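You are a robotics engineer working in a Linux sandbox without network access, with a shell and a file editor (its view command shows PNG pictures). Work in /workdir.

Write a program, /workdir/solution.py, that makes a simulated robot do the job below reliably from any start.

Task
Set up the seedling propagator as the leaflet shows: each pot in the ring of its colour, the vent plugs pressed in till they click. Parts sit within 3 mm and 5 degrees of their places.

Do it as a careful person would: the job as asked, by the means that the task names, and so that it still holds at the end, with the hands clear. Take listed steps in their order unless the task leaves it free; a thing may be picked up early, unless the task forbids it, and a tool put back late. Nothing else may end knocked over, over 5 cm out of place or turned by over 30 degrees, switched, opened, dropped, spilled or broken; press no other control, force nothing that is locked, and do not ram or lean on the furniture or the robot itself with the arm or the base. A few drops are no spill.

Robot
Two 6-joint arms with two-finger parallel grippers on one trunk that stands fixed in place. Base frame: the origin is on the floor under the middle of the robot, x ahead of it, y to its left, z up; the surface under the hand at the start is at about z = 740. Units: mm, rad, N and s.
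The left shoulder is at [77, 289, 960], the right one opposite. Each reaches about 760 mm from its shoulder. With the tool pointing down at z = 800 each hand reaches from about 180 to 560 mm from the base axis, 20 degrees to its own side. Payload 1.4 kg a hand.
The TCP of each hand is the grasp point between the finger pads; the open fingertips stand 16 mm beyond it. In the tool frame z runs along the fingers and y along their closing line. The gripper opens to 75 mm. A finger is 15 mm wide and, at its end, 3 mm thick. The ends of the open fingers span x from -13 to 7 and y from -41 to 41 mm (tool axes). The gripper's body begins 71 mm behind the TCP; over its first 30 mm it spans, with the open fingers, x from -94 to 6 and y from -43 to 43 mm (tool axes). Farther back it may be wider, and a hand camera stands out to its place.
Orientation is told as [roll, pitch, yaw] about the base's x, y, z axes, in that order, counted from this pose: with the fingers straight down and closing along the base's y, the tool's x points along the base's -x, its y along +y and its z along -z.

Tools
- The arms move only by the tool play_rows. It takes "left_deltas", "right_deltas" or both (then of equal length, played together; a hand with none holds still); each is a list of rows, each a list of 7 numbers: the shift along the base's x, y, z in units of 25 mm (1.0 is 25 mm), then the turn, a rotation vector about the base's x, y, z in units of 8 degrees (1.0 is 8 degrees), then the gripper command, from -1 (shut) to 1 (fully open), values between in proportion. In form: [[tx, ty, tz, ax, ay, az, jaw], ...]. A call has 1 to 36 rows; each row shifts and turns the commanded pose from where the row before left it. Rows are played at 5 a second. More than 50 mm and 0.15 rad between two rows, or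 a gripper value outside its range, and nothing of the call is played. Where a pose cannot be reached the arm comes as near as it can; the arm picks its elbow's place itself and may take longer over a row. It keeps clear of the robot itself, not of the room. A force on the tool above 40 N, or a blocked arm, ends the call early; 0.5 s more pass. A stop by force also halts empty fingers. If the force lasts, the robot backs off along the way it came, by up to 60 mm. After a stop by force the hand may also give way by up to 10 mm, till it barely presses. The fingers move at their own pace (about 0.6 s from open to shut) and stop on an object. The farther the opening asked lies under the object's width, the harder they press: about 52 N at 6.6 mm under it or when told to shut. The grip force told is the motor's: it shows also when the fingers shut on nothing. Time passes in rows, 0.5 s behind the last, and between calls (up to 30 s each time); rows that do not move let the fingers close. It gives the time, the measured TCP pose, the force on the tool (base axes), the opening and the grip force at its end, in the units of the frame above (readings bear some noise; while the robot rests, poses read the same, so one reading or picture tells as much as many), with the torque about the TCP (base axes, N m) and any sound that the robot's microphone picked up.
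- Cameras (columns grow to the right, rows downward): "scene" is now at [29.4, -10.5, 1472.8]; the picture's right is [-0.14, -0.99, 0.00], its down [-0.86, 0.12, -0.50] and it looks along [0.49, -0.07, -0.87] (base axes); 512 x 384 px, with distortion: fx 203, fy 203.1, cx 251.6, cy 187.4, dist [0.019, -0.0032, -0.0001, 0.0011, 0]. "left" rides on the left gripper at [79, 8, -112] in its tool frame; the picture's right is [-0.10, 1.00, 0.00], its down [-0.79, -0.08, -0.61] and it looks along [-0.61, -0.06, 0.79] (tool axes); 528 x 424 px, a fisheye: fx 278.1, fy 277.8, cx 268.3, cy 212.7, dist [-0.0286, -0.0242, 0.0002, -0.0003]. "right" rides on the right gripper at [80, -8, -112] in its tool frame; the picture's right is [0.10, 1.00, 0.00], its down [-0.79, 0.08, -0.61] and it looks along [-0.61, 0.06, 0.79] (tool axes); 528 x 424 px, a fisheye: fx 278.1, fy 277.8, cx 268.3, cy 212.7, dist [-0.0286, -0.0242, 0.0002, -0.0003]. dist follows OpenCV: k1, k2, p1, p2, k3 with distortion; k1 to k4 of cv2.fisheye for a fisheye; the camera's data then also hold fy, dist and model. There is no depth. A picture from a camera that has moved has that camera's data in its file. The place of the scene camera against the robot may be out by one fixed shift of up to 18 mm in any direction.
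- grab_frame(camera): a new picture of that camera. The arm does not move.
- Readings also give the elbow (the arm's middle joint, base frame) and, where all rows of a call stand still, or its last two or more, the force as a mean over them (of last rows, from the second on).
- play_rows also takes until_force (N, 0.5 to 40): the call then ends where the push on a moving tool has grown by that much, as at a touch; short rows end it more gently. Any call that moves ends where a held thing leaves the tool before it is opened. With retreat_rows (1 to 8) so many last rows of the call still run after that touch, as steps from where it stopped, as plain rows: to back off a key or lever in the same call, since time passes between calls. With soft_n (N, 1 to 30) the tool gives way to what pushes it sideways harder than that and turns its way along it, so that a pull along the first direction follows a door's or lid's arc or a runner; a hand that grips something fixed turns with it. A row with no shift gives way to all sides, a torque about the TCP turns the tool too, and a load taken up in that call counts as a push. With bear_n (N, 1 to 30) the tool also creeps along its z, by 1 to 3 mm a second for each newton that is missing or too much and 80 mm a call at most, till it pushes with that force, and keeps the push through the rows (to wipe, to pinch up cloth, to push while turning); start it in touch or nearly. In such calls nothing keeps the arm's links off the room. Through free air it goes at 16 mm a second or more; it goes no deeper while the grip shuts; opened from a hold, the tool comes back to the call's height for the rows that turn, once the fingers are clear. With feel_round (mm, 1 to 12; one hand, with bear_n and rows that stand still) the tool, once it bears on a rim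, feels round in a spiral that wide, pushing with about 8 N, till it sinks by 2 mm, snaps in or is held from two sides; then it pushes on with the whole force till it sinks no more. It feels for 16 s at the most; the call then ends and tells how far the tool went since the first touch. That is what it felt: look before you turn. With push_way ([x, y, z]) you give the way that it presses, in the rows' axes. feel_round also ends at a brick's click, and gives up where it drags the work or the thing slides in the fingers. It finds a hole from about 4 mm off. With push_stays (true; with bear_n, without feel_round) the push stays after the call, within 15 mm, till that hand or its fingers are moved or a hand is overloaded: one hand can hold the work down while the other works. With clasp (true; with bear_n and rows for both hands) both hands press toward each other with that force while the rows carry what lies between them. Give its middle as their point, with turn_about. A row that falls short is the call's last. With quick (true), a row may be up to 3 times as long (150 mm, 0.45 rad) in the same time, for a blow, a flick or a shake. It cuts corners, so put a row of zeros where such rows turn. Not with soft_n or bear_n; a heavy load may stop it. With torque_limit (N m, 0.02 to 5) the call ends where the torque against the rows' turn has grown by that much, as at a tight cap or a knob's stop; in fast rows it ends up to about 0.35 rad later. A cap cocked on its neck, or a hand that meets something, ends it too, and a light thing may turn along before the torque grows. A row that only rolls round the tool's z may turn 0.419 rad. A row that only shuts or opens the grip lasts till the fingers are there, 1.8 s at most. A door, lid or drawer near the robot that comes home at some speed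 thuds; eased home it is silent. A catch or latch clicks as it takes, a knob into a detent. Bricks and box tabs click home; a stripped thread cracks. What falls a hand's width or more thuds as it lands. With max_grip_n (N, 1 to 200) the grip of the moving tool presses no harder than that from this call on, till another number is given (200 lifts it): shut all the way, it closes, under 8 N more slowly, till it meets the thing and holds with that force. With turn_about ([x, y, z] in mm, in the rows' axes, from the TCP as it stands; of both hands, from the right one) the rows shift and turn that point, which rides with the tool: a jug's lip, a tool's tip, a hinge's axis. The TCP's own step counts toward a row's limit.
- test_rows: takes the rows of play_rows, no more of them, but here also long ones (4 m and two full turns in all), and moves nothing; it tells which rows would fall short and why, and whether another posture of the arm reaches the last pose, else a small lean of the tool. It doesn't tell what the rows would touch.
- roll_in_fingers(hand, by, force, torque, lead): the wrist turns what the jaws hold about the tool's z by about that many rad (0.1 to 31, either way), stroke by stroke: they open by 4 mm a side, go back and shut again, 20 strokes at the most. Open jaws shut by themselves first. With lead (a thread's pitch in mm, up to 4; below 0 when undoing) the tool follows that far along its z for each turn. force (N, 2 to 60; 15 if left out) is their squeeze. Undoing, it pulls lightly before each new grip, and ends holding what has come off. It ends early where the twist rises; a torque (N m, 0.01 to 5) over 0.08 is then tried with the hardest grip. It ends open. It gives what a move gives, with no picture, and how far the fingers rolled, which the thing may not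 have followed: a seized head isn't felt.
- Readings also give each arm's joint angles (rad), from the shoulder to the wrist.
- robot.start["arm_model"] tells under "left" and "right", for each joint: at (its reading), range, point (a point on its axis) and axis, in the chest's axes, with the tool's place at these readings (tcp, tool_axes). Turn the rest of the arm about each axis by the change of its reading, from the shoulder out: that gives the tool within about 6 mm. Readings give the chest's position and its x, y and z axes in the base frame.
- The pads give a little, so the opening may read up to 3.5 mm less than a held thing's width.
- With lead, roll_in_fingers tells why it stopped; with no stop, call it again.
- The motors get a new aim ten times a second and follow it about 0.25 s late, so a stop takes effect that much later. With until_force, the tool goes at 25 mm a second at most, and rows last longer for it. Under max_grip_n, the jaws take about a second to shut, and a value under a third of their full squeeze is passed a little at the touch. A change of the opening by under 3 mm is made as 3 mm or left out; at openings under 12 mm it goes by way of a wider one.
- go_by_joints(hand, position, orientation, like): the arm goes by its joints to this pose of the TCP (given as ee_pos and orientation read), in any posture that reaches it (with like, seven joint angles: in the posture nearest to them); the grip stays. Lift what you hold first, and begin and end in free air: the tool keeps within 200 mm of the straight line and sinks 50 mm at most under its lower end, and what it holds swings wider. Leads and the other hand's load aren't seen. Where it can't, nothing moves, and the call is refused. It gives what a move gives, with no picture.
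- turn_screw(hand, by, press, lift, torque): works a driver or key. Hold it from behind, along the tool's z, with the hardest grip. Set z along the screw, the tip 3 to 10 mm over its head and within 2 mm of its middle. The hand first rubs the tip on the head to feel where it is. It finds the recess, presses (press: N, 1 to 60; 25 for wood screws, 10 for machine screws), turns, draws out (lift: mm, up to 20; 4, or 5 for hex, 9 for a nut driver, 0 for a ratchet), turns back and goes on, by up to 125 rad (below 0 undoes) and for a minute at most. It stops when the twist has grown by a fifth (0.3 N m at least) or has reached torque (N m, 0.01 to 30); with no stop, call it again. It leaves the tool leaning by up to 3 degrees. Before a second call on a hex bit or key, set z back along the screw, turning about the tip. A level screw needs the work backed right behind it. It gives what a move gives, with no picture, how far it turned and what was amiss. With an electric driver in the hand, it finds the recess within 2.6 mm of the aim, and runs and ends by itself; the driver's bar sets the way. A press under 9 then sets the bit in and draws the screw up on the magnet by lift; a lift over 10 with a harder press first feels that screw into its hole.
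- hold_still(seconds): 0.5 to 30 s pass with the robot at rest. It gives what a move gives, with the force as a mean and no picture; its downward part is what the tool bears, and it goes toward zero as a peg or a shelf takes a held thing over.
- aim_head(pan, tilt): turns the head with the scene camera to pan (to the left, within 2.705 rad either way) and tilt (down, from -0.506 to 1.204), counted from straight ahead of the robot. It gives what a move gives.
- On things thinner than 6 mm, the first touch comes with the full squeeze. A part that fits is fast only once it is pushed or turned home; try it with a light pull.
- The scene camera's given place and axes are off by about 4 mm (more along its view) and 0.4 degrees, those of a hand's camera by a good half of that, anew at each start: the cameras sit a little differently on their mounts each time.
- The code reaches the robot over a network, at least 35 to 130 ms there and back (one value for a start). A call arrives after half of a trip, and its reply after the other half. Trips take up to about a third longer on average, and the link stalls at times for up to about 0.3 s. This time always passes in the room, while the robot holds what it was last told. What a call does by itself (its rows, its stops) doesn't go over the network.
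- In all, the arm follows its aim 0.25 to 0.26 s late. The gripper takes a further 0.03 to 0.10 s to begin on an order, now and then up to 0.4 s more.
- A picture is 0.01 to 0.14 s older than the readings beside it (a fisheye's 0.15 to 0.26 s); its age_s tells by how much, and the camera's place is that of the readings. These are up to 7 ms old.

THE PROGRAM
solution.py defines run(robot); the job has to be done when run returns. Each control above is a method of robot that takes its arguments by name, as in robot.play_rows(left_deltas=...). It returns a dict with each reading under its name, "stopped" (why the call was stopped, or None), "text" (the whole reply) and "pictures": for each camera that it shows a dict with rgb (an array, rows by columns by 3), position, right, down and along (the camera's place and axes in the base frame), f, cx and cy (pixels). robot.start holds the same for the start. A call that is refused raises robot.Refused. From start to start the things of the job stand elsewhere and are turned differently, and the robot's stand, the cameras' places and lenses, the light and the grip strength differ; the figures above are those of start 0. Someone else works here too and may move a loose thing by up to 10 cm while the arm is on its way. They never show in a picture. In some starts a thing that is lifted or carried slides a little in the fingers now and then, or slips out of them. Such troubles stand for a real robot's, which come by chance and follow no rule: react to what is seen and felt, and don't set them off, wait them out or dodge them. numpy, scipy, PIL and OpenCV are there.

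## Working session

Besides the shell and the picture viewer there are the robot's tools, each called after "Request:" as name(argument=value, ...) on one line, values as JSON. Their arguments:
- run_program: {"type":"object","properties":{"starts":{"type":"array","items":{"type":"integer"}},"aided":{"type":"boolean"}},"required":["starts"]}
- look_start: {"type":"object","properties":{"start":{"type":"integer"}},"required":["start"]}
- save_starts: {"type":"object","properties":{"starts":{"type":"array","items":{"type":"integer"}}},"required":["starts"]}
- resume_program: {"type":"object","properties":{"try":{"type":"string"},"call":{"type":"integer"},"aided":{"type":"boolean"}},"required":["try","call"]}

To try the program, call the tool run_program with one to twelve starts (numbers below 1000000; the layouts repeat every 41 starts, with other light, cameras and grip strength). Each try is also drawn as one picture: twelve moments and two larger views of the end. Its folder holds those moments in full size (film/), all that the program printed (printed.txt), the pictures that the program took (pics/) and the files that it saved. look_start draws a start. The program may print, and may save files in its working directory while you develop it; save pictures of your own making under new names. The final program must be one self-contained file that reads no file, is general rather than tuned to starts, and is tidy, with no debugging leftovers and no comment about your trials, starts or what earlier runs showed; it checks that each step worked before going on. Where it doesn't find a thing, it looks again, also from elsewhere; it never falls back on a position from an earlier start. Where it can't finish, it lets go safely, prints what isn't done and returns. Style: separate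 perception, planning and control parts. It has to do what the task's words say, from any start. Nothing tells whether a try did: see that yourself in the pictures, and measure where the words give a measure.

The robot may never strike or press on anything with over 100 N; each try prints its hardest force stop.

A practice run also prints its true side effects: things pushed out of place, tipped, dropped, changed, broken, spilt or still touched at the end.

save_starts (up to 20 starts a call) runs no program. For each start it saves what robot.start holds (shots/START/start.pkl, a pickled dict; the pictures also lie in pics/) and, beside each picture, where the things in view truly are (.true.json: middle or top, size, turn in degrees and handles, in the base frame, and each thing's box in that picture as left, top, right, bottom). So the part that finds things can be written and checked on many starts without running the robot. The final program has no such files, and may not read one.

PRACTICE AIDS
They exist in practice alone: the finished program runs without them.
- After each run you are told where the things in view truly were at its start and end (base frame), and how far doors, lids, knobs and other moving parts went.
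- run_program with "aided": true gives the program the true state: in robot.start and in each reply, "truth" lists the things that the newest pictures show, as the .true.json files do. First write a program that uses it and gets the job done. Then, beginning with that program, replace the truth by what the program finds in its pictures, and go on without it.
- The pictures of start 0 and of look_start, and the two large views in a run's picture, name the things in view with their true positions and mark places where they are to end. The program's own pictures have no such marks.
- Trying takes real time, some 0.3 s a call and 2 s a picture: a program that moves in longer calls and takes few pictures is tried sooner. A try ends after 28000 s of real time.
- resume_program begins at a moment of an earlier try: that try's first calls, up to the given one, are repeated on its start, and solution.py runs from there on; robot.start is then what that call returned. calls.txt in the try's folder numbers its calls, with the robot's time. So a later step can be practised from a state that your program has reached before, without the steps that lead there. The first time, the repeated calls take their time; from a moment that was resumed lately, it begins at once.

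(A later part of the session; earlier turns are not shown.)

```bash
cd /workdir && export OMP_NUM_THREADS=1 OPENBLAS_NUM_THREADS=1 && cat tmp/sum.py && python tmp/sum.py 018 | cut -c1-220 | head -150
```

```text
# compact per-move summary of a run's dbg.txt
import sys,re,glob
for d in [x for a in sys.argv[1:] for x in sorted(glob.glob(f'/workdir/runs/{a}*' if '_' not in a else f'/workdir/runs/{a}'))]:
    out=[]; 
    for l in open(d+'/dbg.txt'):
        w=l.split()
        if len(w)<2: continue
        t=w[0]
        if w[1]=='MOVE':
            m=re.search(r'MOVE (.*) (left|right) w (\d+) tilt (\S+) cost (\S+) from \[(.*?)\] to \[(.*?)\]',l); z=float(m[7].split()[2])
            out.append(f"\n  {float(t):4.0f} {m[1]} {m[2][0]}{m[3]}/{m[4]}({float(m[5]):.1f}){'>' if z<741 else ''}")
        elif w[1]=='down': out.append('d'+re.search(r'fault (\S+)',l)[1][:4])
        elif w[1]=='align': out.append('.')
        elif w[1]=='released': out.append('r'+w[-1][:4])
        elif w[1]=='pressed': out.append('P'+w[2]+('' if w[-1]=='True' else '!'))
        elif w[1]=='DONE': out.append('ok')
        elif w[1]=='SEARCH': out.append('S:'+w[2])
        elif w[1]=='relocated': out.append('reloc')
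        elif w[1]=='refit' and w[-1]=='True': out.append('RF'+w[3])
        elif w[1]=='MISHAP': out.append('['+' '.join(w[2:])[:60]+']')
        elif w[1]=='survey' and out: out.append('SURVEY')
        elif w[1]=='END': out.append('END '+t)
        elif 'Traceback' in l: out.append('TRACEBACK')
        elif w[1]=='TEXT' and 'stops so far' not in l and 'snap' not in l: out.append('T:'+l[13:90].strip())
    print(d.split('/')[-1],re.sub(r'\. (?=\.)','.',' '.join(out)))
018_start12 
    46 rack r7/15(0.1) ..... d5.28 .. d5.28 ... d5.08 . d5.41 .. d5.88 ... d4.44 . d4.77 ... d5.07 [the rack does not go in] r0.94 
   257 rack r7/5(1.1) .... d2.16 r1.14 ok 
   315 tube r22/15(1.1) . d0.56 r0.78 ok 
   363 float r12/10(0.0) ... d0.96 r1.27 ok 
   419 yellow pot r42/35(2.8) [the fingers missed the yellow pot] S:yellow 
   450 yellow pot r42/35(4.3) [the right arm was stopped (stopped in row 18 (right hand): t] 
   456 yellow pot r42/35(4.6) [the right arm was stopped (stopped in row 3 (right hand): th] 
   458 yellow pot r42/40(5.8) [the right arm was stopped (stopped in row 8 (right hand): th] 
   462 yellow pot r42/40(5.8) [the right arm was stopped (stopped in row 2 (right hand): th] 
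   466 white pot r42/10(0.4) [the fingers missed the white pot] S:white 
   512 white pot r42/0(0.5) [the fingers missed the white pot] S:white 
   567 white pot r42/0(0.7) .. d1.27 r2.49 ok 
   631 blue pot r42/15(0.1) .... d23.1 . d1.59 r1.97 ok 
   734 yellow pot r42/-45(7.1)> [the right arm was stopped (stopped in row 7 (right hand): th] 
   750 yellow pot r42/40(8.0) [the right arm was stopped (stopped in row 1 (right hand): th] 
   754 yellow pot r42/40(8.2) [the right arm was stopped (stopped in row 10 (right hand): t] END 767.8
018_start13 
    43 rack r7/35(2.8) ...... d4.74 .. d1.37 r1.21 ok 
   168 tube r22/25(1.3) .... d1.47 r1.69 ok 
   243 float r12/10(0.0) .. d0.71 r0.89 ok 
   300 orange pot r42/10(0.2) .. d1.31 r2.02 S:orange ok 
   353 yellow pot r42/10(0.2) .. d1.09 r1.53 ok 
   394 blue pot r42/10(0.2) . d2.85 r1.71 ok 
   440 white pot r42/50(8.0)> r4.53 
   474 white pot r42/10(0.3) . d1.27 r1.68 ok S:rack 
   529 dome r47/60(11.0)> r2.75 
   572 dome r47/10(0.0) ..... d1.93 r1.48 ok 
   642 plug r28/30(1.4) .. d1.33 P9 r1.91 ok 
   694 plug l28/40(5.2) RF93/0.44/t17 [the plug cannot be put down as it is held] RF80/0.57/t18 r2.14 
   748 plug r28/25(1.2) .... d0.59 P9 r1.62 ok S:dome END 841.8
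018_start14 
    42 tray r10/15(15.3)> r2.75 
   111 rack r7/35(3.4) [the rack is not where it was] S:rack S:dome 
   136 rack r7/35(5.3) [the rack is not where it was] S:rack reloc S:tray 
   156 rack r7/35(7.5) [the rack is not where it was] S:rack reloc 
   166 rack r7/35(8.7) [the rack is not where it was] S:rack 
   173 rack r7/35(11.2) [the rack is not where it was] S:rack 
   179 rack r7/35(12.7) [the rack is not where it was] S:rack 
   186 rack r7/35(15.0) [the rack is not where it was] S:rack 
   193 rack r7/35(16.8) [the rack is not where it was] S:rack END 206.9
018_start15 
    42 tray l10/25(20.1)> r1.18 
   108 rack r26/40(8.1) ..... d7.86 ... d1.15 r1.0 ok 
   201 tube l22/20(0.5) ... d1.25 r1.62 ok 
   267 float l12/20(0.3) .. d0.97 r0.99 ok 
   316 orange pot r42/35(3.1) ... d2.91 r4.03 ok 
   374 white pot l42/25(0.8) . d1.62 r2.01 ok 
   435 yellow pot l42/10(0.2) .. d1.05 r2.23 ok 
   480 blue pot r42/25(1.0) RF84/0.91/t1 . d1.96 r1.01 ok S:rack 
   544 dome l13/25(1.2) ... d1.36 r1.21 ok 
   608 plug l28/25(0.7) .... d1.62 P12 r0.76 ok 
   680 plug l28/45(7.7) [the plug is not where it was] S:plug 
   700 plug l28/40(7.3) [the plug cannot be put down as it is held] r6.93 
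   736 plug l28/35(4.5) .... d3.12 P12 r3.13 ok S:dome END 822.4
018_start17 
    44 rack r7/35(2.7) ..... d7.51 .... d4.61 . d6.28 . d2.39 r1.52 ok 
   195 tube l22/35(3.6) .. d1.67 r2.68 ok 
   247 float l12/35(2.8) .... d1.8 r1.88 ok 
   319 white pot r42/10(7.2)> r1.66 
   361 white pot l42/35(4.3) .... d4.63 r4.1 ok 
   435 yellow pot r42/10(4.2)> r2.6 
   476 orange pot r42/40(4.7) .. d2.09 r2.31 ok 
   524 yellow pot l42/25(0.9) RF77/0.90/t1 . d2.36 r3.66 ok 
   574 blue pot r42/25(1.6) RF73/0.91/t2 ... d2.15 r2.28 ok S:rack 
   634 dome l13/40(4.9) [the tray is not where it was] r2.44 S:tray 
   688 dome l13/40(5.1) [the tray is not where it was] r2.37 S:tray 
   745 dome l13/40(5.2) [the tray is not where it was] r1.27 S:tray 
   800 dome l13/40(5.1) [the tray is not where it was] r1.31 
   851 dome l13/40(5.6) [the tray is not where it was] r1.11 
   894 dome l13/40(5.9) [the tray is not where it was] r2.86 
   936 dome l13/40(6.2) .... d0.68 r1.51 ok 
  1000 plug l28/35(3.0) .... d1.67 P9 r1.51 ok 
  1062 plug r28/40(4.4) . RF100/0.59/t2 d3.0 P12 r1.29 ok S:dome END 1124.1
018_start22 
    43 tray r10/10(42.7)> r1.47 
   109 rack r26/35(4.9)> [the rack is not where it was] S:rack S:plug 
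   137 rack r7/45(6.7)> r3.11 S:dome 
   197 rack r7/15(0.2) [the rack is not where it was] S:rack S:dome 
   226 rack r7/20(2.3) .. d5.1 ... d5.0 . d8.6 ... d2.33 r1.82 ok 
   326 tube r22/20(0.3) . d1.37 RF42/0.86/t0 r0.74 S:tube ok 
   385 float r12/10(0.0) ... d38.3 ... d0.56 r0.63 ok 
   468 yellow pot r42/35(3.1) [the yellow pot is not where it was] S:dome 
   487 yellow pot r42/35(4.6) [the yellow pot is not where it was] S:yellow 
   518 blue pot r42/10(0.2) .. d2.16 r2.0 S:blue ok 
   586 yellow pot r42/40(5.2) .. d3.12 r4.03 ok 
   633 white pot r42/10(0.2) . d1.93 r2.32 ok 
   677 orange pot r42/10(0.2) . d1.87 r2.31 S:orange ok S:rack 
   749 dome l47/30(1.9) ..... d1.1 r1.11 ok 
   841 plug l28/20(0.3) . d0.66 P12 r0.9 ok 
   892 plug r28/50(9.1)> [the plug is not where it was] S:plug 
   933 plug r28/50(10.5)> [the plug is not where it was] S:plug 
   970 plug r28/50(12.4)> [the plug is not where it was] S:plug 
  1006 plug r28/50(13.6)> [the plug is not where it was] S:plug 
  1051 plug r28/50(15.4)> [the plug is not where it was] S:plug 
  1089 plug r28/50(16.7)> [the plug is not where it was] S:plug 
  1128 plug r28/50(18.6)> [the plug is not where it was] S:plug 
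  1166 plug r28/50(19.8)> [the plug is not where it was] S:plug END 1215.2
018_start23 
    42 rack r7/-10(3.1) ..... d1.71 r1.94 ok 
   134 tube r22/20(0.3) ... d1.39 r1.43 ok 
   182 float l12/10(0.0) RF50/0.86/t1 .... d2.87 r1.94 ok 
   249 orange pot r42/15(0.1) . d0.44 r1.12 ok 
   296 white pot r42/10(0.2) . d1.2 r1.63 ok 
   336 yellow pot r42/40(5.5)> r5.64 
   370 yellow pot r42/15(0.3) . d0.89 r1.45 ok 
   410 blue pot r42/10(0.2) . d1.98 r2.25 S:blue ok S:rack 
   480 dome l47/25(0.8) ... d1.12 r1.18 ok 
   547 plug l28/10(0.0) .... d0.29 P9 r1.67 ok 
   602 plug r28/15(0.2) ... d0.75 P9 r1.12 ok S:dome END 681.1
018_start26 
    42 white pot r42/15(3.3)> r2.58 
   102 rack r16/50(20.3)> [the rack is not where it was] S:rack 
   123 rack r16/50(22.4)> [the rack is not where it was] S:rack 
   141 rack r16/50(24.4)> RF75/0.65/t24 [the right arm was stopped (stopped in row 13 (right hand): t] END 186.0
018_start28 
    44 rack r7/15(0.3) .. d4.46 . d1.78 r1.46 ok 
   124 tube r22/-45(4.4) [the tube is not where it was] S:tube SURVEY 
   190 tube r22/-20(4.8) T:"right hand out of reach, approached as far as the arm can: row 24 (row 24: t [the right arm was stopped (out of reach)] 
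   200 tube r22/-45(5.1) RF47/0.84/t10 .. RF44/0.66/t8 d20.4 ... RF43/0.75/t21 d33.9 .. d2.12 r1.9 ok 
   295 float r12/-50(3.9) [the tube is not where it was] r2.01 
   356 float r12/10(0.0) . d2.0 r2.23 ok 
   400 white pot r42/10(0.3) . d2.24 r2.22 ok 
   451 orange pot r42/0(0.5) . d1.17 r2.06 ok 
   491 yellow pot r42/10(0.2) . d0.51 r0.24 ok 
   531 blue pot r42/-20(3.1) . d1.07 r1.09 ok S:rack 
   584 dome r13/30(1.6) [the tray is not where it was] r3.21 S:tray 
   633 dome r47/10(0.0) ..... d1.76 r1.58 ok 
   698 plug r28/10(0.0) ... d6.27 . d6.29 . d6.58 .. d1.33 P9 r0.78 ok 
   776 plug r28/10(0.0) ... d0.97 P9 r0.98 ok S:dome END 832.8
018_start29 
    44 rack r7/15(0.1) ... d0.57 r0.76 ok 
   125 tube r22/10(0.2) ... d2.07 r1.81 ok 
   173 float r12/10(0.0) .... d1.45 r1.09 ok 
   236 orange pot r42/-20(4.3) . d1.43 r1.65 ok 
   282 white pot r42/10(0.2) . d0.97 r1.55 ok 
   331 yellow pot r42/10(0.2) . d1.84 r1.95 ok 
   367 blue pot r42/10(0.2) . d0.89 r2.12 ok S:rack 
   424 dome r47/35(3.1) ... d2.06 r2.13 ok 
   476 plug r28/15(0.1) ... d1.15 P9 r0.95 ok 
   530 plug r28/10(0.0) .. d0.94 P9 r1.03 ok S:dome END 589.5
018_start5 
    42 tray r10/25(27.2)> r1.56 
   108 rack r26/40(11.6)> r2.51 
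   152 rack r26/25(5.7) [the rack cannot be put down as it is held] r6.03 
   189 rack r26/30(5.8) [the rack cannot be put down as it is held] r3.73 
   222 rack r26/35(9.1) ... d1.84 r2.09 ok 
   274 tube r22/20(0.6) .... d2.1 r2.34 ok 
   340 float r12/25(0.8) .... d1.17 r0.73 ok 
   409 orange pot r42/30(1.8) .... d2.47 r3.11 ok 
```

```bash
cd /workdir && cat tmp/fake.py tmp/show.py tmp/dev.py tmp/ed.py
```

```text
# control-flow test: kinematic robot with dead bands, perception stubbed out
import os,sys,pickle
exec(open('/workdir/tmp/dev.py').read()); d=f'/tmp/fk{sys.argv[1]}'; os.makedirs(d,exist_ok=True); os.chdir(d); exec(open('/workdir/tmp/dbg.py').read())
class Fake:
    class Refused(Exception): pass
    def __init__(s,n):
        s.start=pickle.load(open(f'/workdir/shots/{n}/start.pkl','rb')); s.n=n; s.t=0; s.calls=0; s.pics=0
        s.cmd={a:tool_of(s.start,a) for a in('left','right')}; s.q={a:Arm(a).inverse(s.cmd[a]) for a in s.cmd}; s.op={a:75 for a in s.cmd}; s.width=0; s.low=1e9
    def reply(s):
        r=dict(time=s.t,stopped=None,text='',heard='snap' if s.click else None,pictures=s.start['pictures'])
        for a in s.cmd:
            T=Arm(a).forward(s.q[a]); r[a+'_ee_pos']=T[:3,3]; r[a+'_orientation']=Rotation.from_matrix(T[:3,:3]@FINGERS_DOWN).as_euler('xyz'); r[a+'_opening']=s.op[a]; r[a+'_joint angles']=np.insert(s.q[a],2,0); r[a+'_contact_force']=[0,0,0]
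        return r
    click=False
    def play_rows(s,left_deltas=None,right_deltas=None,**kw):
        s.calls+=1
        for a,rows in(('left',left_deltas),('right',right_deltas)):
            if rows is None: continue
            assert 1<=len(rows)<=36; A=Arm(a)
            for r in rows:
                r=np.array(r); assert length(r[:3])*25<=50 and length(r[3:6])*8*DEG<=0.15 and -1<=r[6]<=1 and np.isfinite(r).all()
                s.cmd[a]=nudged(s.cmd[a],np.r_[r[:3]*25,r[3:6]*8*DEG]); g=A.inverse(s.cmd[a])
                if A.margin(g)<-0.01: print('LIMIT',g)
                B=Hand.BAND; s.q[a]=np.clip(s.q[a],g-B,g+B); s.t+=0.2
                s.op[a]=(r[6]+1)*37.5 or s.width
        s.t+=0.6; return s.reply()
    def grab_frame(s,camera): s.pics+=1; return s.reply()
    def aim_head(s,**k): return s.reply()
def _obs(self,shot):
    out={}
    for t in self.things: k=out[t]=Track(t); k.count=200; k.match=k.fill=k.seen=0.9
    self.doubted.clear()
    return out
def _survey(self,shots):
    T=truth(R.n)
    for t in self.parts:
        k=next(i for i,(n,_) in enumerate(T) if n==t.kind.name); self.attach(t,None,spread(1),T.pop(k)[1])
def _refit(self,thing,shot,parent,poses,dev,**k): self.attach(thing,parent,dev,parent.world@poses[0]); return True
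Scene.observe=_obs; Scene.survey=_survey; Scene.calibrate=lambda s,shot:True; Scene.refit=_refit
_aw=View._against_wood; View._against_wood=lambda s,c:_aw(s,c) if isinstance(s,HeadView) else (np.zeros((2,2,2)),np.zeros((2,2)))
_take=Workplace.take
def take(self,move): R.width=move.grip.width; return _take(self,move)
Workplace.take=take
_press=Hand.press
def press(self,*a):
    R.click=True; r=_press(self,*a); R.click=False; return r
Hand.press=press
_lower=Hand.lower
Hand.lower=lambda s,f,m,floor:_lower(s,f,m,max(floor,0))
_mv=DBG.move
def mv(t,m): OUT.append(f'{t.kind.name[:2]}:{m.eye.arm.side[0]}{m.grip.width}/{round(np.degrees(np.arcsin(-m.hold[2,0])))}({m.cost:.1f})'+('' if m.seat.parent else '>')); _mv(t,m)
DBG.move=mv
import io
for n in map(int,sys.argv[1:]):
    R=Fake(n); t0=time.time(); OUT=[]; b=io.StringIO()
    with contextlib.redirect_stdout(b): run(R)
    print(n,'sim',round(R.t),'calls',R.calls,'pics',R.pics,'cpu',round(time.time()-t0),*OUT,*[l for l in b.getvalue().splitlines() if not l.startswith(('leaflet','The prop'))],flush=True)
# usage: show.py rundir scale cols n[:name[:half]] ...   overlays of fitted models on the n-th shot (name prefixed by ! = no dots)
exec(open('/workdir/tmp/dev.py').read())
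KINDS={k.name:k for k in [make_tray(),make_rack(),make_dome(),*map(make_pot,RINGS),make_float(),make_plug(),make_tube()]}
def load(d):
    L=pickle.load(open(d+'/log.pkl','rb')); files=[f for f in sorted(glob.glob(d+'/pics/*.png'),key=lambda f:int(os.path.basename(f).split('_')[0])) if 'scene' not in f and not os.path.basename(f).startswith('000')]
    S={e[2]:dict(side=e[1],joints=e[3],opening=e[4],pic=e[5],truth=e[6],t=e[7]) for e in L if e[0]=='shot'}
    for n,f in zip(sorted(S),files): S[n]['file']=f
    for e in L:
        if e[0]=='fit': S[e[2]].update(cam=e[3],tool=e[4],things=e[5])
    return S
def view_of(s):
    p=dict(s['pic']); p['rgb']=cv2.imread(s['file'])[...,::-1]; return View(p,s.get('cam',cam_of(p)))
if __name__=='__main__':
    d=sys.argv[1]; S=load(d if '/' in d else 'runs/'+d); sc=float(sys.argv[2]); ims=[]
    for a in sys.argv[4:]:
        a=a.split(':'); s=S[int(a[0])]; v=view_of(s); uv=[]; box=None; plain=len(a)>1 and a[1].startswith('!')
        for name,T,c,m,f,_ in s.get('things',[]):
            P=KINDS[name].edges(carry(inverse(T),s['cam'][:3,3]),0.02)[0]; px=v.pixels(carry(inverse(s['cam'])@T,P))
            if c and not plain: uv.append((px,(0,0,255) if m>0.42 else (255,0,255)))
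            if len(a)>1 and name.startswith(a[1].strip('!')) and c:
                ctr=v.pixels(carry(inverse(s['cam'])@T,KINDS[name].hull.centre)); h=float(a[2]) if len(a)>2 else 150
                if box is None or c>cbest: box=(ctr[0]-h,ctr[1]-h*0.8,ctr[0]+h,ctr[1]+h*0.8); cbest=c
        k=sc*150/(float(a[2]) if len(a)>2 else 150) if box else sc
        im=dots(v.rgb,uv,k,box); cv2.putText(im,a[0],(4,16),0,0.55,(0,255,255),2); ims.append(im)
    mont(ims,int(sys.argv[3]))
import os,glob,pickle,json,sys,time
for _f in sorted(glob.glob(os.environ.get('SRC','/workdir/src')+'/[a-z]_*.py')): exec(compile(open(_f).read(),_f,'exec'))
sys.path.insert(0,'/workdir/tmp'); from mont import mont
np.set_printoptions(precision=2,suppress=True,linewidth=170)
LAY=pickle.load(open('/workdir/tmp/layouts.pkl','rb'))
NAMES={'green water tray':'tray','grey pot rack':'rack','clear dome':'dome','black gauge tube':'tube','orange float':'float','red vent plug':'plug',**{c+' seedling pot':c+' pot' for c in RINGS}}
def truth(s): return [(NAMES[t['name']],make_pose([*t['centre'][:2],740],about_z(t['yaw']*DEG))) for t in LAY[s%41] if t['name'] in NAMES]
def cam_of(p): return make_pose(p['position'],turn(turn_vector(np.array([p['right'],p['down'],p['along']],float).T)))
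def tool_of(r,s): return make_pose(r[s+'_ee_pos'],Rotation.from_euler('xyz',r[s+'_orientation']).as_matrix()@FINGERS_DOWN)
def dots(rgb,uvs,scale=2,box=None):
    im=cv2.resize(rgb.astype(np.uint8)[...,::-1],None,fx=scale,fy=scale,interpolation=cv2.INTER_CUBIC)
    for uv,col in uvs:
        for u in uv:
            if np.all(np.abs(u)<2000): cv2.circle(im,tuple(np.round(((u+0.5)*scale-0.5)*16).astype(int)),10,col,-1,cv2.LINE_AA,4)
    if box is not None: im=im[max(0,int(box[1]*scale)):int(box[3]*scale),max(0,int(box[0]*scale)):int(box[2]*scale)]
    return im
def edit(p,*pairs):
    p='/workdir/src/'+p if '/' not in p else p
    s=open(p).read()
    for a,b in pairs:
        assert s.count(a)==1,(p,a,s.count(a))
        s=s.replace(a,b)
    open(p,'w').write(s)
```

```bash
cd /workdir && export OMP_NUM_THREADS=1 OPENBLAS_NUM_THREADS=1 && awk '$1>885 && $1<1010' runs/018_start22/dbg.txt | cut -c1-200; echo; awk '$1>100 && $1<190' runs/018_start26/dbg.txt | cut -c1-250; echo; awk '$1>120 && $1<215' runs/018_start28/dbg.txt | cut -c1-330
```

```text
 886.6 TEXT ['heard: snap']
 886.6 pressed 12 [ 0.2 -0.3 11.9] True
 891.9   #153 m8 plug 103/1.00 e[ 4.  -0.4 -0.1]t0.5/0 dome 306/0.84 e[ 2.9 -1.3  0.3]y-0.9t0.4/0
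 891.9 released [-0.6  0.1  0.5][ 0.  -0.3  0. ] fault 0.9
 891.9 DONE plug
 891.9 MOVE plug right w 28 tilt 50 cost 9.11 from [672. -23. 740.] to [ 499. -304.  740.] cpu 103
 907.9   #154 m3 plug 88/0.95 e[ 2.5 -0.6 -0. ]t0.0/0
 913.2   #155 m3 plug 95/0.39 e[ 2.5 -0.6 -0. ]t0.0/0
 916.1   #156 m2 plug 96/0.22 e[ 2.5 -0.6 -0. ]t0.0/0
 916.1 MISHAP the plug is not where it was
 916.1 SEARCH plug
 932.8   #157 m3 plug 26/0.88 e[ 2.4 -1.5 -0. ]t0.0/0
 932.8 MOVE plug right w 28 tilt 50 cost 10.49 from [673. -21. 740.] to [ 499. -304.  740.] cpu 105
 949.0   #158 m3 plug 88/0.85 e[ 4.9 -0.8 -0. ]t0.0/0
 953.2   #159 m2 plug 95/0.29 e[ 4.9 -0.8 -0. ]t0.0/0
 953.2 MISHAP the plug is not where it was
 953.2 SEARCH plug
 969.7   #160 m3 plug 26/0.90 e[ 3.  -1.5 -0. ]t0.0/0
 969.7 MOVE plug right w 28 tilt 50 cost 12.44 from [674. -22. 740.] to [ 499. -304.  740.] cpu 106
 985.8   #161 m3 plug 87/0.97 e[-0.4 -2.  -0. ]t0.0/0
 990.2   #162 m2 plug 95/0.23 e[-0.4 -2.  -0. ]t0.0/0
 990.2 MISHAP the plug is not where it was
 990.2 SEARCH plug
1006.4   #163 m3 plug 26/0.86 e[ 1.9 -1.4 -0. ]t0.0/0
1006.4 MOVE plug right w 28 tilt 50 cost 13.58 from [673. -21. 740.] to [ 499. -304.  740.] cpu 109

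 101.7   #18 m3 white pot 152/0.91 e[ 1.1 -1.4  1.9]t0.1/0
 101.7 released [-1.8 -1.6 -0.9][ 0.   0.1 -0. ] fault 2.58
 101.7 MOVE rack right w 16 tilt 50 cost 20.34 from [ 748. -516.  740.] to [ 646. -448.  740.] cpu 40
 109.5   #19 m2 rack 424/0.77 e[ 4.6 -4.3  0. ]y0.2t0.0/0
 113.5   #20 m2 rack 378/0.47 e[ 4.6 -4.4  0. ]y0.3t0.0/0
 115.4   #21 m1 rack 336/0.25 e[ 4.6 -4.4  0. ]y0.3t0.0/0
 115.4 MISHAP the rack is not where it was
 115.4 SEARCH rack
 122.8   #22 m2 rack 326/0.84 e[ 5.4 -2.2  0. ]y0.5t0.0/0
 122.8 MOVE rack right w 16 tilt 50 cost 22.37 from [ 749. -516.  740.] to [ 646. -448.  740.] cpu 43
 129.3   #23 m1 rack 413/0.81 e[ 5.8 -1.1  0. ]y0.4t0.0/0
 132.2   #24 m1 rack 375/0.46 e[ 5.6 -1.2  0. ]y0.5t0.0/0
 133.9   #25 m1 rack 330/0.27 e[ 5.6 -1.2  0. ]y0.5t0.0/0
 133.9 MISHAP the rack is not where it was
 133.9 SEARCH rack
 141.4   #26 m2 rack 329/0.86 e[ 5.2 -2.8  0. ]y0.5t0.0/0
 141.4 MOVE rack right w 16 tilt 50 cost 24.39 from [ 749. -517.  740.] to [ 646. -484.  740.] cpu 46
 147.3   #27 m1 rack 417/0.80 e[ 5.3 -2.5  0. ]y0.4t0.0/0
 150.3   #28 m1 rack 373/0.40 e[ 5.3 -2.5  0. ]y0.4t0.0/0
 151.9   #29 m1 rack 337/0.30 e[ 5.3 -2.5  0. ]y0.4t0.0/0
 155.9 grasp miss [0.7 1.1 0.9][0.1 0.3 0.1]
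 157.1 closed 13.5 16
 157.1   #30 m4 rack 332/0.31 e[ 2.5 -4.1  0.5]y0.3t0.3/0
 158.8   #31 m1 rack 332/0.21 e[ 4.4 -3.3  2. ]y0.4t0.3/0
 158.8    refit 331/0.26/t0 142/0.41/t12 False
 165.4   #32 m1 rack 206/0.37 e[ 3.1 -2.9 -1.6]y0.9t1.4/1
 165.4    refit 208/0.34/t1 75/0.65/t24 True
 169.2 STOPPED stopped in row 13 (right hand): the force on the tool passed its limit at 42 N (the readings are from after the stop); the commanded pose is now the measured one [1.4 0.5 2.6] 13.5
 169.2 TEXT ['stops so far: 1, the hardest at 42 N', 'stopped in row 13 (right hand): the force on the tool passed its limit at 42 N (the readings are from after the stop); the commanded pose is now the measured one']
 169.2 MISHAP the right arm was stopped (stopped in row 13 (right hand): the force on the tool passed its limit at 42 N (the readings are from after the stop); the commanded pose is now the measured one)
 170.7 TEXT ['stops so far: 1, the hardest at 42 N']
 173.4 TEXT ['stops so far: 1, the hardest at 42 N']
 173.4    lower 24.75 [  0.    0.  -25.9][0. 0. 0.] [-3.7  0.4  6. ]
 174.6 TEXT ['stops so far: 1, the hardest at 42 N']
 174.6    lower 21.25 [  0.    0.  -23.2][0. 0. 0.] [-2.9  1.1  3.8]
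 175.8 TEXT ['stops so far: 1, the hardest at 42 N']
 175.8    lower 17.75 [  0.    0.  -21.8][0. 0. 0.] [-4.4  1.5  7.3]
 177.4 TEXT ['stops so far: 1, the hardest at 42 N']
 181.2 TEXT ['stops so far: 1, the hardest at 42 N']
 186.0 TEXT ['stops so far: 1, the hardest at 42 N']
 186.0 END cpu 49 pics 32

 120.4    lower -3 [-1.   0.6 -0.5][-0.1  0.6  0. ] [1.4 0.9 1.5]
 120.4   #22 m3 rack 594/1.00 e[ 0.4 -3.  -0.4]y-0.8t0.5/1 tray 289/0.53 e[ 0.7 -3.7 -0. ]y0.1t0.0/0
 120.4 down [ 0.2 -0.8 -0.6][-0.3  0.5 -0.1] fault 1.78 [1.4 0.9 1.5]
 124.3   #23 m3 rack 484/1.00 e[ 1.  -3.5 -0.6]y-0.9t0.3/0 tray 381/0.63 e[ 0.6 -3.8 -0. ]y0.0t0.0/0
 124.3 released [ 0.7 -0.3  0.6][ 0.1 -0.3 -0.1] fault 1.46
 124.3 DONE rack
 124.3 MOVE tube right w 22 tilt -45 cost 4.43 from [197. -73. 740.] to [ 439. -169.  744.] cpu 41
 133.8   #24 m2 tube 36/0.39 e[ 0.5  0.2 -0. ]t0.0/0 rack 23/0.85 e[ 0.7 -2.6 -0. ]y-0.9t0.0/0
 133.8 MISHAP the tube is not where it was
 133.8 SEARCH tube
 146.2   #25 m3 tube 28/0.08 e[ 0.3 -0.1 -0. ]t0.0/0
 148.4   #26 m1 tube 30/0.11 e[ 0.3 -0.1 -0. ]t0.0/0
 150.6   #27 m1 tube 33/0.16 e[ 0.3 -0.  -0. ]t0.0/0
 190.4 survey tray[ 441. -167.] rack[ 439. -167.] dome[454. 131.] yellow pot[ 332. -411.] blue pot[ 210. -222.] orange pot[ 242. -414.] float[195. -13.] plug[306.  18.] plug[ 273. -137.] white pot[ 256. -325.] tube[197. -73.]
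 190.4 MOVE tube right w 22 tilt -20 cost 4.82 from [197. -73. 740.] to [ 439. -167.  744.] cpu 48
 200.2 TEXT ["right hand out of reach, approached as far as the arm can: row 24 (row 24: the arm would meet the robot's body; short by 12.0 mm and 0.0 rad)"]
 200.2 MISHAP the right arm was stopped (out of reach)
 200.2 MOVE tube right w 22 tilt -45 cost 5.07 from [197. -73. 740.] to [ 439. -167.  744.] cpu 48
 207.2   #38 m14 tube 37/0.61 e[-0.4 -0.4 -0. ]t0.0/0 rack 0/0.00 e[ 1.4 -2.2  0.1]y-0.8t0.0/0
 210.6   #39 m2 tube 51/0.63 e[ 0.1 -0.4 -0. ]t0.0/0 rack 0/0.00 e[ 1.4 -2.2  0.1]y-0.8t0.0/0
 212.3   #40 m1 tube 59/0.79 e[ 0.1 -0.4 -0. ]t0.0/0 rack 0/0.00 e[ 1.5 -2.2  0.1]y-0.8t0.0/0
```

```bash
cd /workdir && export OMP_NUM_THREADS=1 OPENBLAS_NUM_THREADS=1 && python tmp/show.py 018_start22 1.2 3 154:plug:150 155:plug:150 156:plug:150 && cp tmp/m.png tmp/m1.png && python tmp/show.py 018_start26 1 3 27 28 29 30 31 32 && cp tmp/m.png tmp/m2.png && python tmp/show.py 018_start28 1 2 24 25 26 27 && cp tmp/m.png tmp/m3.png; python tmp/truecam.py 018_start22 153 154 155 156; python tmp/truecam.py 018_start26 27 28 29
```

```text
153 l [0.83 0.92 0.84 1.06 1.57 0.06] ev 291 true-read [-9. -6. -3.][-0.3 -2.2  0.7] est-read [-3. -4. -3.][-1.  -1.8  0.1]
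154 r [ 0.4   1.33  0.38  0.6   1.47 -0.08] ev 53 true-read [-9. -1.  6.][ 1.3 -3.3 -2.4] est-read [-3. -3.  5.][ 0.8 -3.5 -0.5]
155 r [ 0.41  1.37  0.61  0.35  1.47 -0.08] ev 12 true-read [-13.  -1.  -8.][ 2.6 -5.6 -2.6] est-read [-3. -3.  4.][ 0.8 -3.5 -0.5]
156 r [ 0.41  1.39  0.66  0.28  1.47 -0.07] ev 0 true-read [-7. -3.  5.][-0.7 -1.6 -0.4] est-read [-3. -3.  4.][ 0.7 -3.4 -0.6]
27 r [-0.26  1.21  0.57  0.64  2.1   0.52] ev 185 true-read [-3. -5.  1.][-0.2 -0.2  0.9] est-read [ 1. -9.  1.][-0.2 -0.2  1.3]
28 r [-0.26  1.26  0.77  0.38  2.11  0.52] ev 0 true-read [ 1. -9.  1.][-0.2 -0.2  1.2] est-read [ 1. -9.  1.][-0.3 -0.2  1.2]
29 r [-0.26  1.3   0.77  0.35  2.11  0.52] ev 0 true-read [ 1. -9.  0.][-0.2 -0.2  1.2] est-read [ 1. -9.  0.][-0.2 -0.2  1.2]
```

View /workdir/tmp/m1.png

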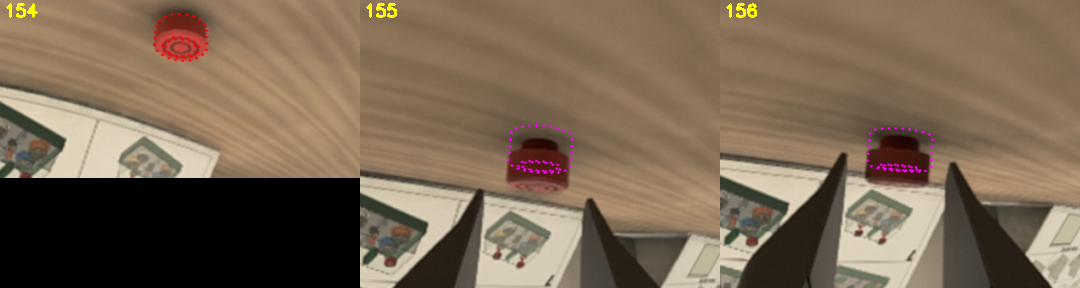

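View /workdir/tmp/m2.png

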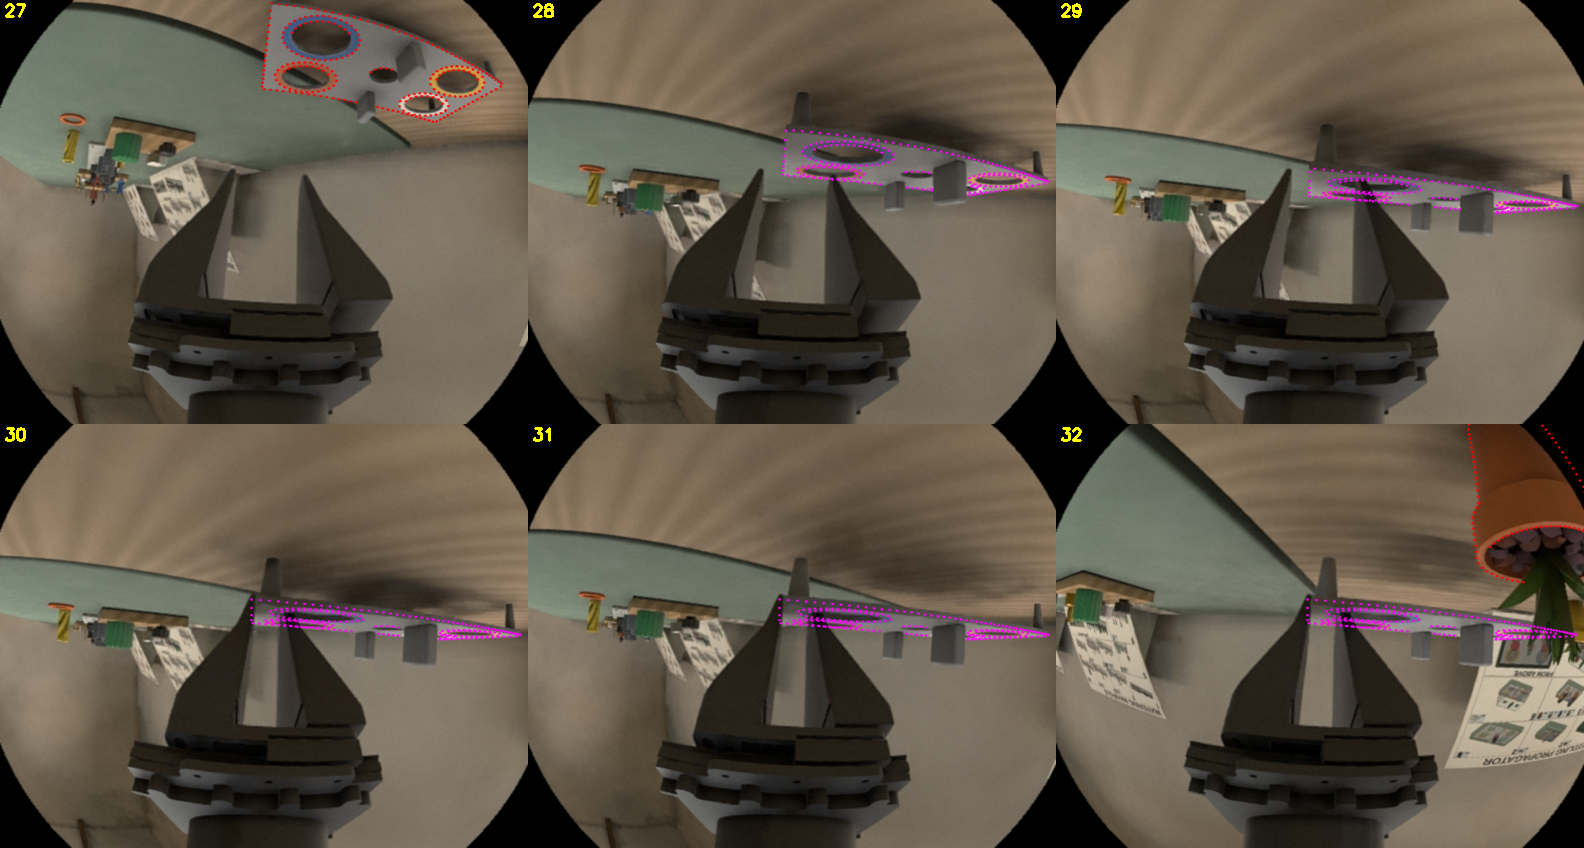

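View /workdir/tmp/m3.png

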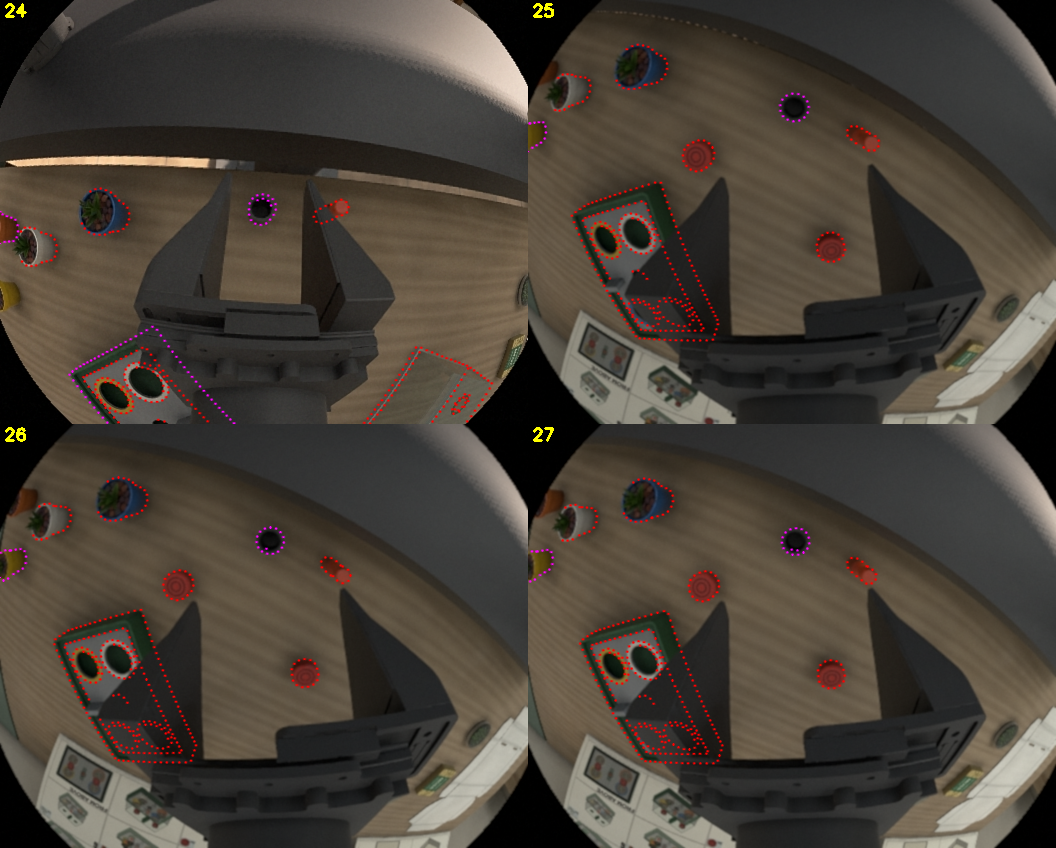

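```bash
cd /workdir && export OMP_NUM_THREADS=1 OPENBLAS_NUM_THREADS=1 && python tmp/show.py 018_start28 1.0 4 24:tube:25 24:\!tube:25 25:tube:25 25:\!tube:25 38:tube:30 38:\!tube:30 40:tube:45 40:\!tube:45 && python - <<'E'
import cv2,numpy as np
im=cv2.imread('/workdir/tmp/m.png'); cv2.imwrite('/workdir/tmp/m.png',(255*(im/255.)**0.6).astype(np.uint8))
E
awk '$1>200 && $1<330' runs/018_start28/dbg.txt | grep -v lower | cut -c1-200
```

```text
 200.2 TEXT ["right hand out of reach, approached as far as the arm can: row 24 (row 24: the arm would meet the robot's body; short by 12.0 mm and 0.0 rad)"]
 200.2 MISHAP the right arm was stopped (out of reach)
 200.2 MOVE tube right w 22 tilt -45 cost 5.07 from [197. -73. 740.] to [ 439. -167.  744.] cpu 48
 207.2   #38 m14 tube 37/0.61 e[-0.4 -0.4 -0. ]t0.0/0 rack 0/0.00 e[ 1.4 -2.2  0.1]y-0.8t0.0/0
 210.6   #39 m2 tube 51/0.63 e[ 0.1 -0.4 -0. ]t0.0/0 rack 0/0.00 e[ 1.4 -2.2  0.1]y-0.8t0.0/0
 212.3   #40 m1 tube 59/0.79 e[ 0.1 -0.4 -0. ]t0.0/0 rack 0/0.00 e[ 1.5 -2.2  0.1]y-0.8t0.0/0
 218.4 grasp miss [0.5 0.6 0.2][ 0.3  0.2 -0. ]
 219.5 closed 20.4 22
 219.5   #41 m6 tube 43/0.54 e[ 0.7 -1.4 -0.9]t1.6/0 rack 0/0.00 e[ 1.5 -2.2  0.1]y-0.8t0.0/0
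 221.1   #42 m1 tube 41/0.61 e[ 0.8 -0.8 -0.6]t2.4/2 rack 0/0.00 e[ 1.5 -2.2  0.1]y-0.8t0.0/0
 221.1    refit 43/0.60/t3 40/0.62/t2 False
 234.2   #43 m2 tube 44/0.55 e[-1.7  2.  -2.8]t2.7/2 rack 326/1.00 e[ 0.3 -1.3  0.1]y-0.5t0.0/0
 234.2    refit 48/0.61/t4 47/0.84/t10 True
 238.0   #44 m2 tube 46/0.63 e[-0.1  0.5 -1.6]t0.3/8 rack 373/0.99 e[ 0.6 -1.   0.1]y-0.5t0.0/0
 238.0 align [-1.3  0.5  0.7][-0.2  0.3  0. ]
 240.8   #45 m2 tube 46/0.66 e[-0.   0.6 -2.2]t0.4/8 rack 366/0.99 e[ 0.7 -0.9  0.1]y-0.5t0.0/0
 240.8 align [-0.2 -0.7 -0.7][-0.4 -0.1  0. ]
 242.3 entered [-0.9 -0.3  2. ][-1.2  0.6  0. ] [ 1.   1.  -0.4]
 247.3   #46 m5 tube 31/0.29 e[-2.3  1.7 -1.9]t2.3/10 rack 380/0.99 e[-1.7  0.9  0. ]y0.5t0.0/0
 247.3    refit 33/0.51/t3 44/0.66/t8 True
 247.3 down [  2.1  -4.6 -18.9][-4.7 -2.6  0. ] fault 20.49 [-0.5  1.   3.8]
 254.6   #47 m5 tube 45/0.95 e[-2.9  5.  -2.4]t6.2/16 rack 360/0.98 e[-0.3  0.6  0. ]y0.4t0.0/0
 254.6 align [ 0.9 -2.4  1.2][-5.1 -3.5  0. ]
 262.3   #48 m6 tube 46/0.60 e[-3.2  4.6 -3. ]t0.1/22 rack 332/1.00 e[-0.4  0.5  0. ]y0.4t0.0/0
 262.3 align [-0.4  0.9 -0.9][ 0.1  0.2 -0. ]
 265.0   #49 m2 tube 46/0.62 e[-3.6  4.8 -2.9]t0.1/22 rack 349/0.99 e[-0.5  0.4  0. ]y0.4t0.0/0
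 265.0 align [ 0.1  0.6 -0.1][ 0.   0.1 -0. ]
 266.5 entered [-0.4  1.2 -2.3][-0.1  0.1  0. ] [-0.6  0.2  2.9]
 268.9   #50 m3 tube 41/0.59 e[-5.3  6.2 -4.6]t1.2/22 rack 349/0.98 e[-1.5  0.4 -0. ]y0.4t0.0/0
 268.9    refit 40/0.65/t1 43/0.75/t21 True
 268.9 down [ -8.6  10.4 -27.7][16.9 12.7 -0. ] fault 33.97 [-1.5 -0.6  3.7]
 278.6   #51 m6 tube 45/0.92 e[ 0.5 -0.1 -1. ]t1.2/2 rack 377/0.99 e[-0.7 -0.4 -0.1]y0.2t0.1/0
 278.6 align [ 2.4 -2.2  0.9][ 1.2 -0.1 -0. ]
 281.2   #52 m2 tube 45/0.66 e[-0.2 -0.1 -1.2]t0.3/1 rack 374/0.99 e[-0.7 -0.7 -0.1]y0.1t0.1/0
 281.2 align [-0.  -0.  -0.9][-0.2  0.3  0. ]
 282.9 entered [ 0.2 -0.   1.4][-1.   0.1  0. ] [-0.5  1.5  1.2]
 291.0   #53 m8 tube 34/0.85 e[-0.4  0.1 -0.7]t0.3/1 rack 432/0.99 e[-0.3  0.6 -0.1]y0.2t0.1/0
 291.0 down [-1.9  0.6  0.6][ 0.3  0.  -0. ] fault 2.12 [-0.7  1.8  2.1]
 295.0   #54 m3 tube 35/0.92 e[-0.6 -0.8 -0.7]t0.3/0 rack 350/1.00 e[-0.   0.  -0.1]y0.1t0.1/0
 295.0 released [-1.6  0.9  0.6][0.1 0.4 0. ] fault 1.9
 295.0 DONE tube
 295.0 MOVE float right w 12 tilt -50 cost 3.88 from [195. -14. 740.] to [ 443. -170.  748.] cpu 56
 309.4   #55 m3 float 27/0.86 e[-0.1 -0.9 -0. ]t0.0/0 tube 0/0.00 e[-0.3 -0.8 -0.1]t0.1/0
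 311.4   #56 m1 float 33/0.92 e[-0.  -0.6 -0. ]t0.0/0 tube 0/0.00 e[-0.3 -0.9 -0.1]t0.1/0
 313.3   #57 m1 float 39/0.80 e[ 0.1 -0.8 -0. ]t0.0/0 tube 0/0.00 e[-0.3 -0.9 -0.1]t0.1/0
 313.3 grasp miss [ 0.7 -0.3  0.6][-0.4 -0.7 -0.1]
 314.6 closed 10.5 12
 314.6   #58 m1 float 11/0.86 e[ 0.5 -0.1 -0.1]t0.5/0 tube 0/0.00 e[-0.3 -0.9 -0.1]t0.1/0
 316.3   #59 m1 float 11/0.97 e[-0.1 -0.9  0.2]t0.4/0 tube 0/0.00 e[-0.3 -0.9 -0.1]t0.1/0
 328.7   #60 m2 float 12/1.00 e[-1.   1.3  0.1]t1.2/1 tube 2/0.00 e[-0.5 -0.9 -0.1]t0.1/0
 328.7 MISHAP the tube is not where it was
```

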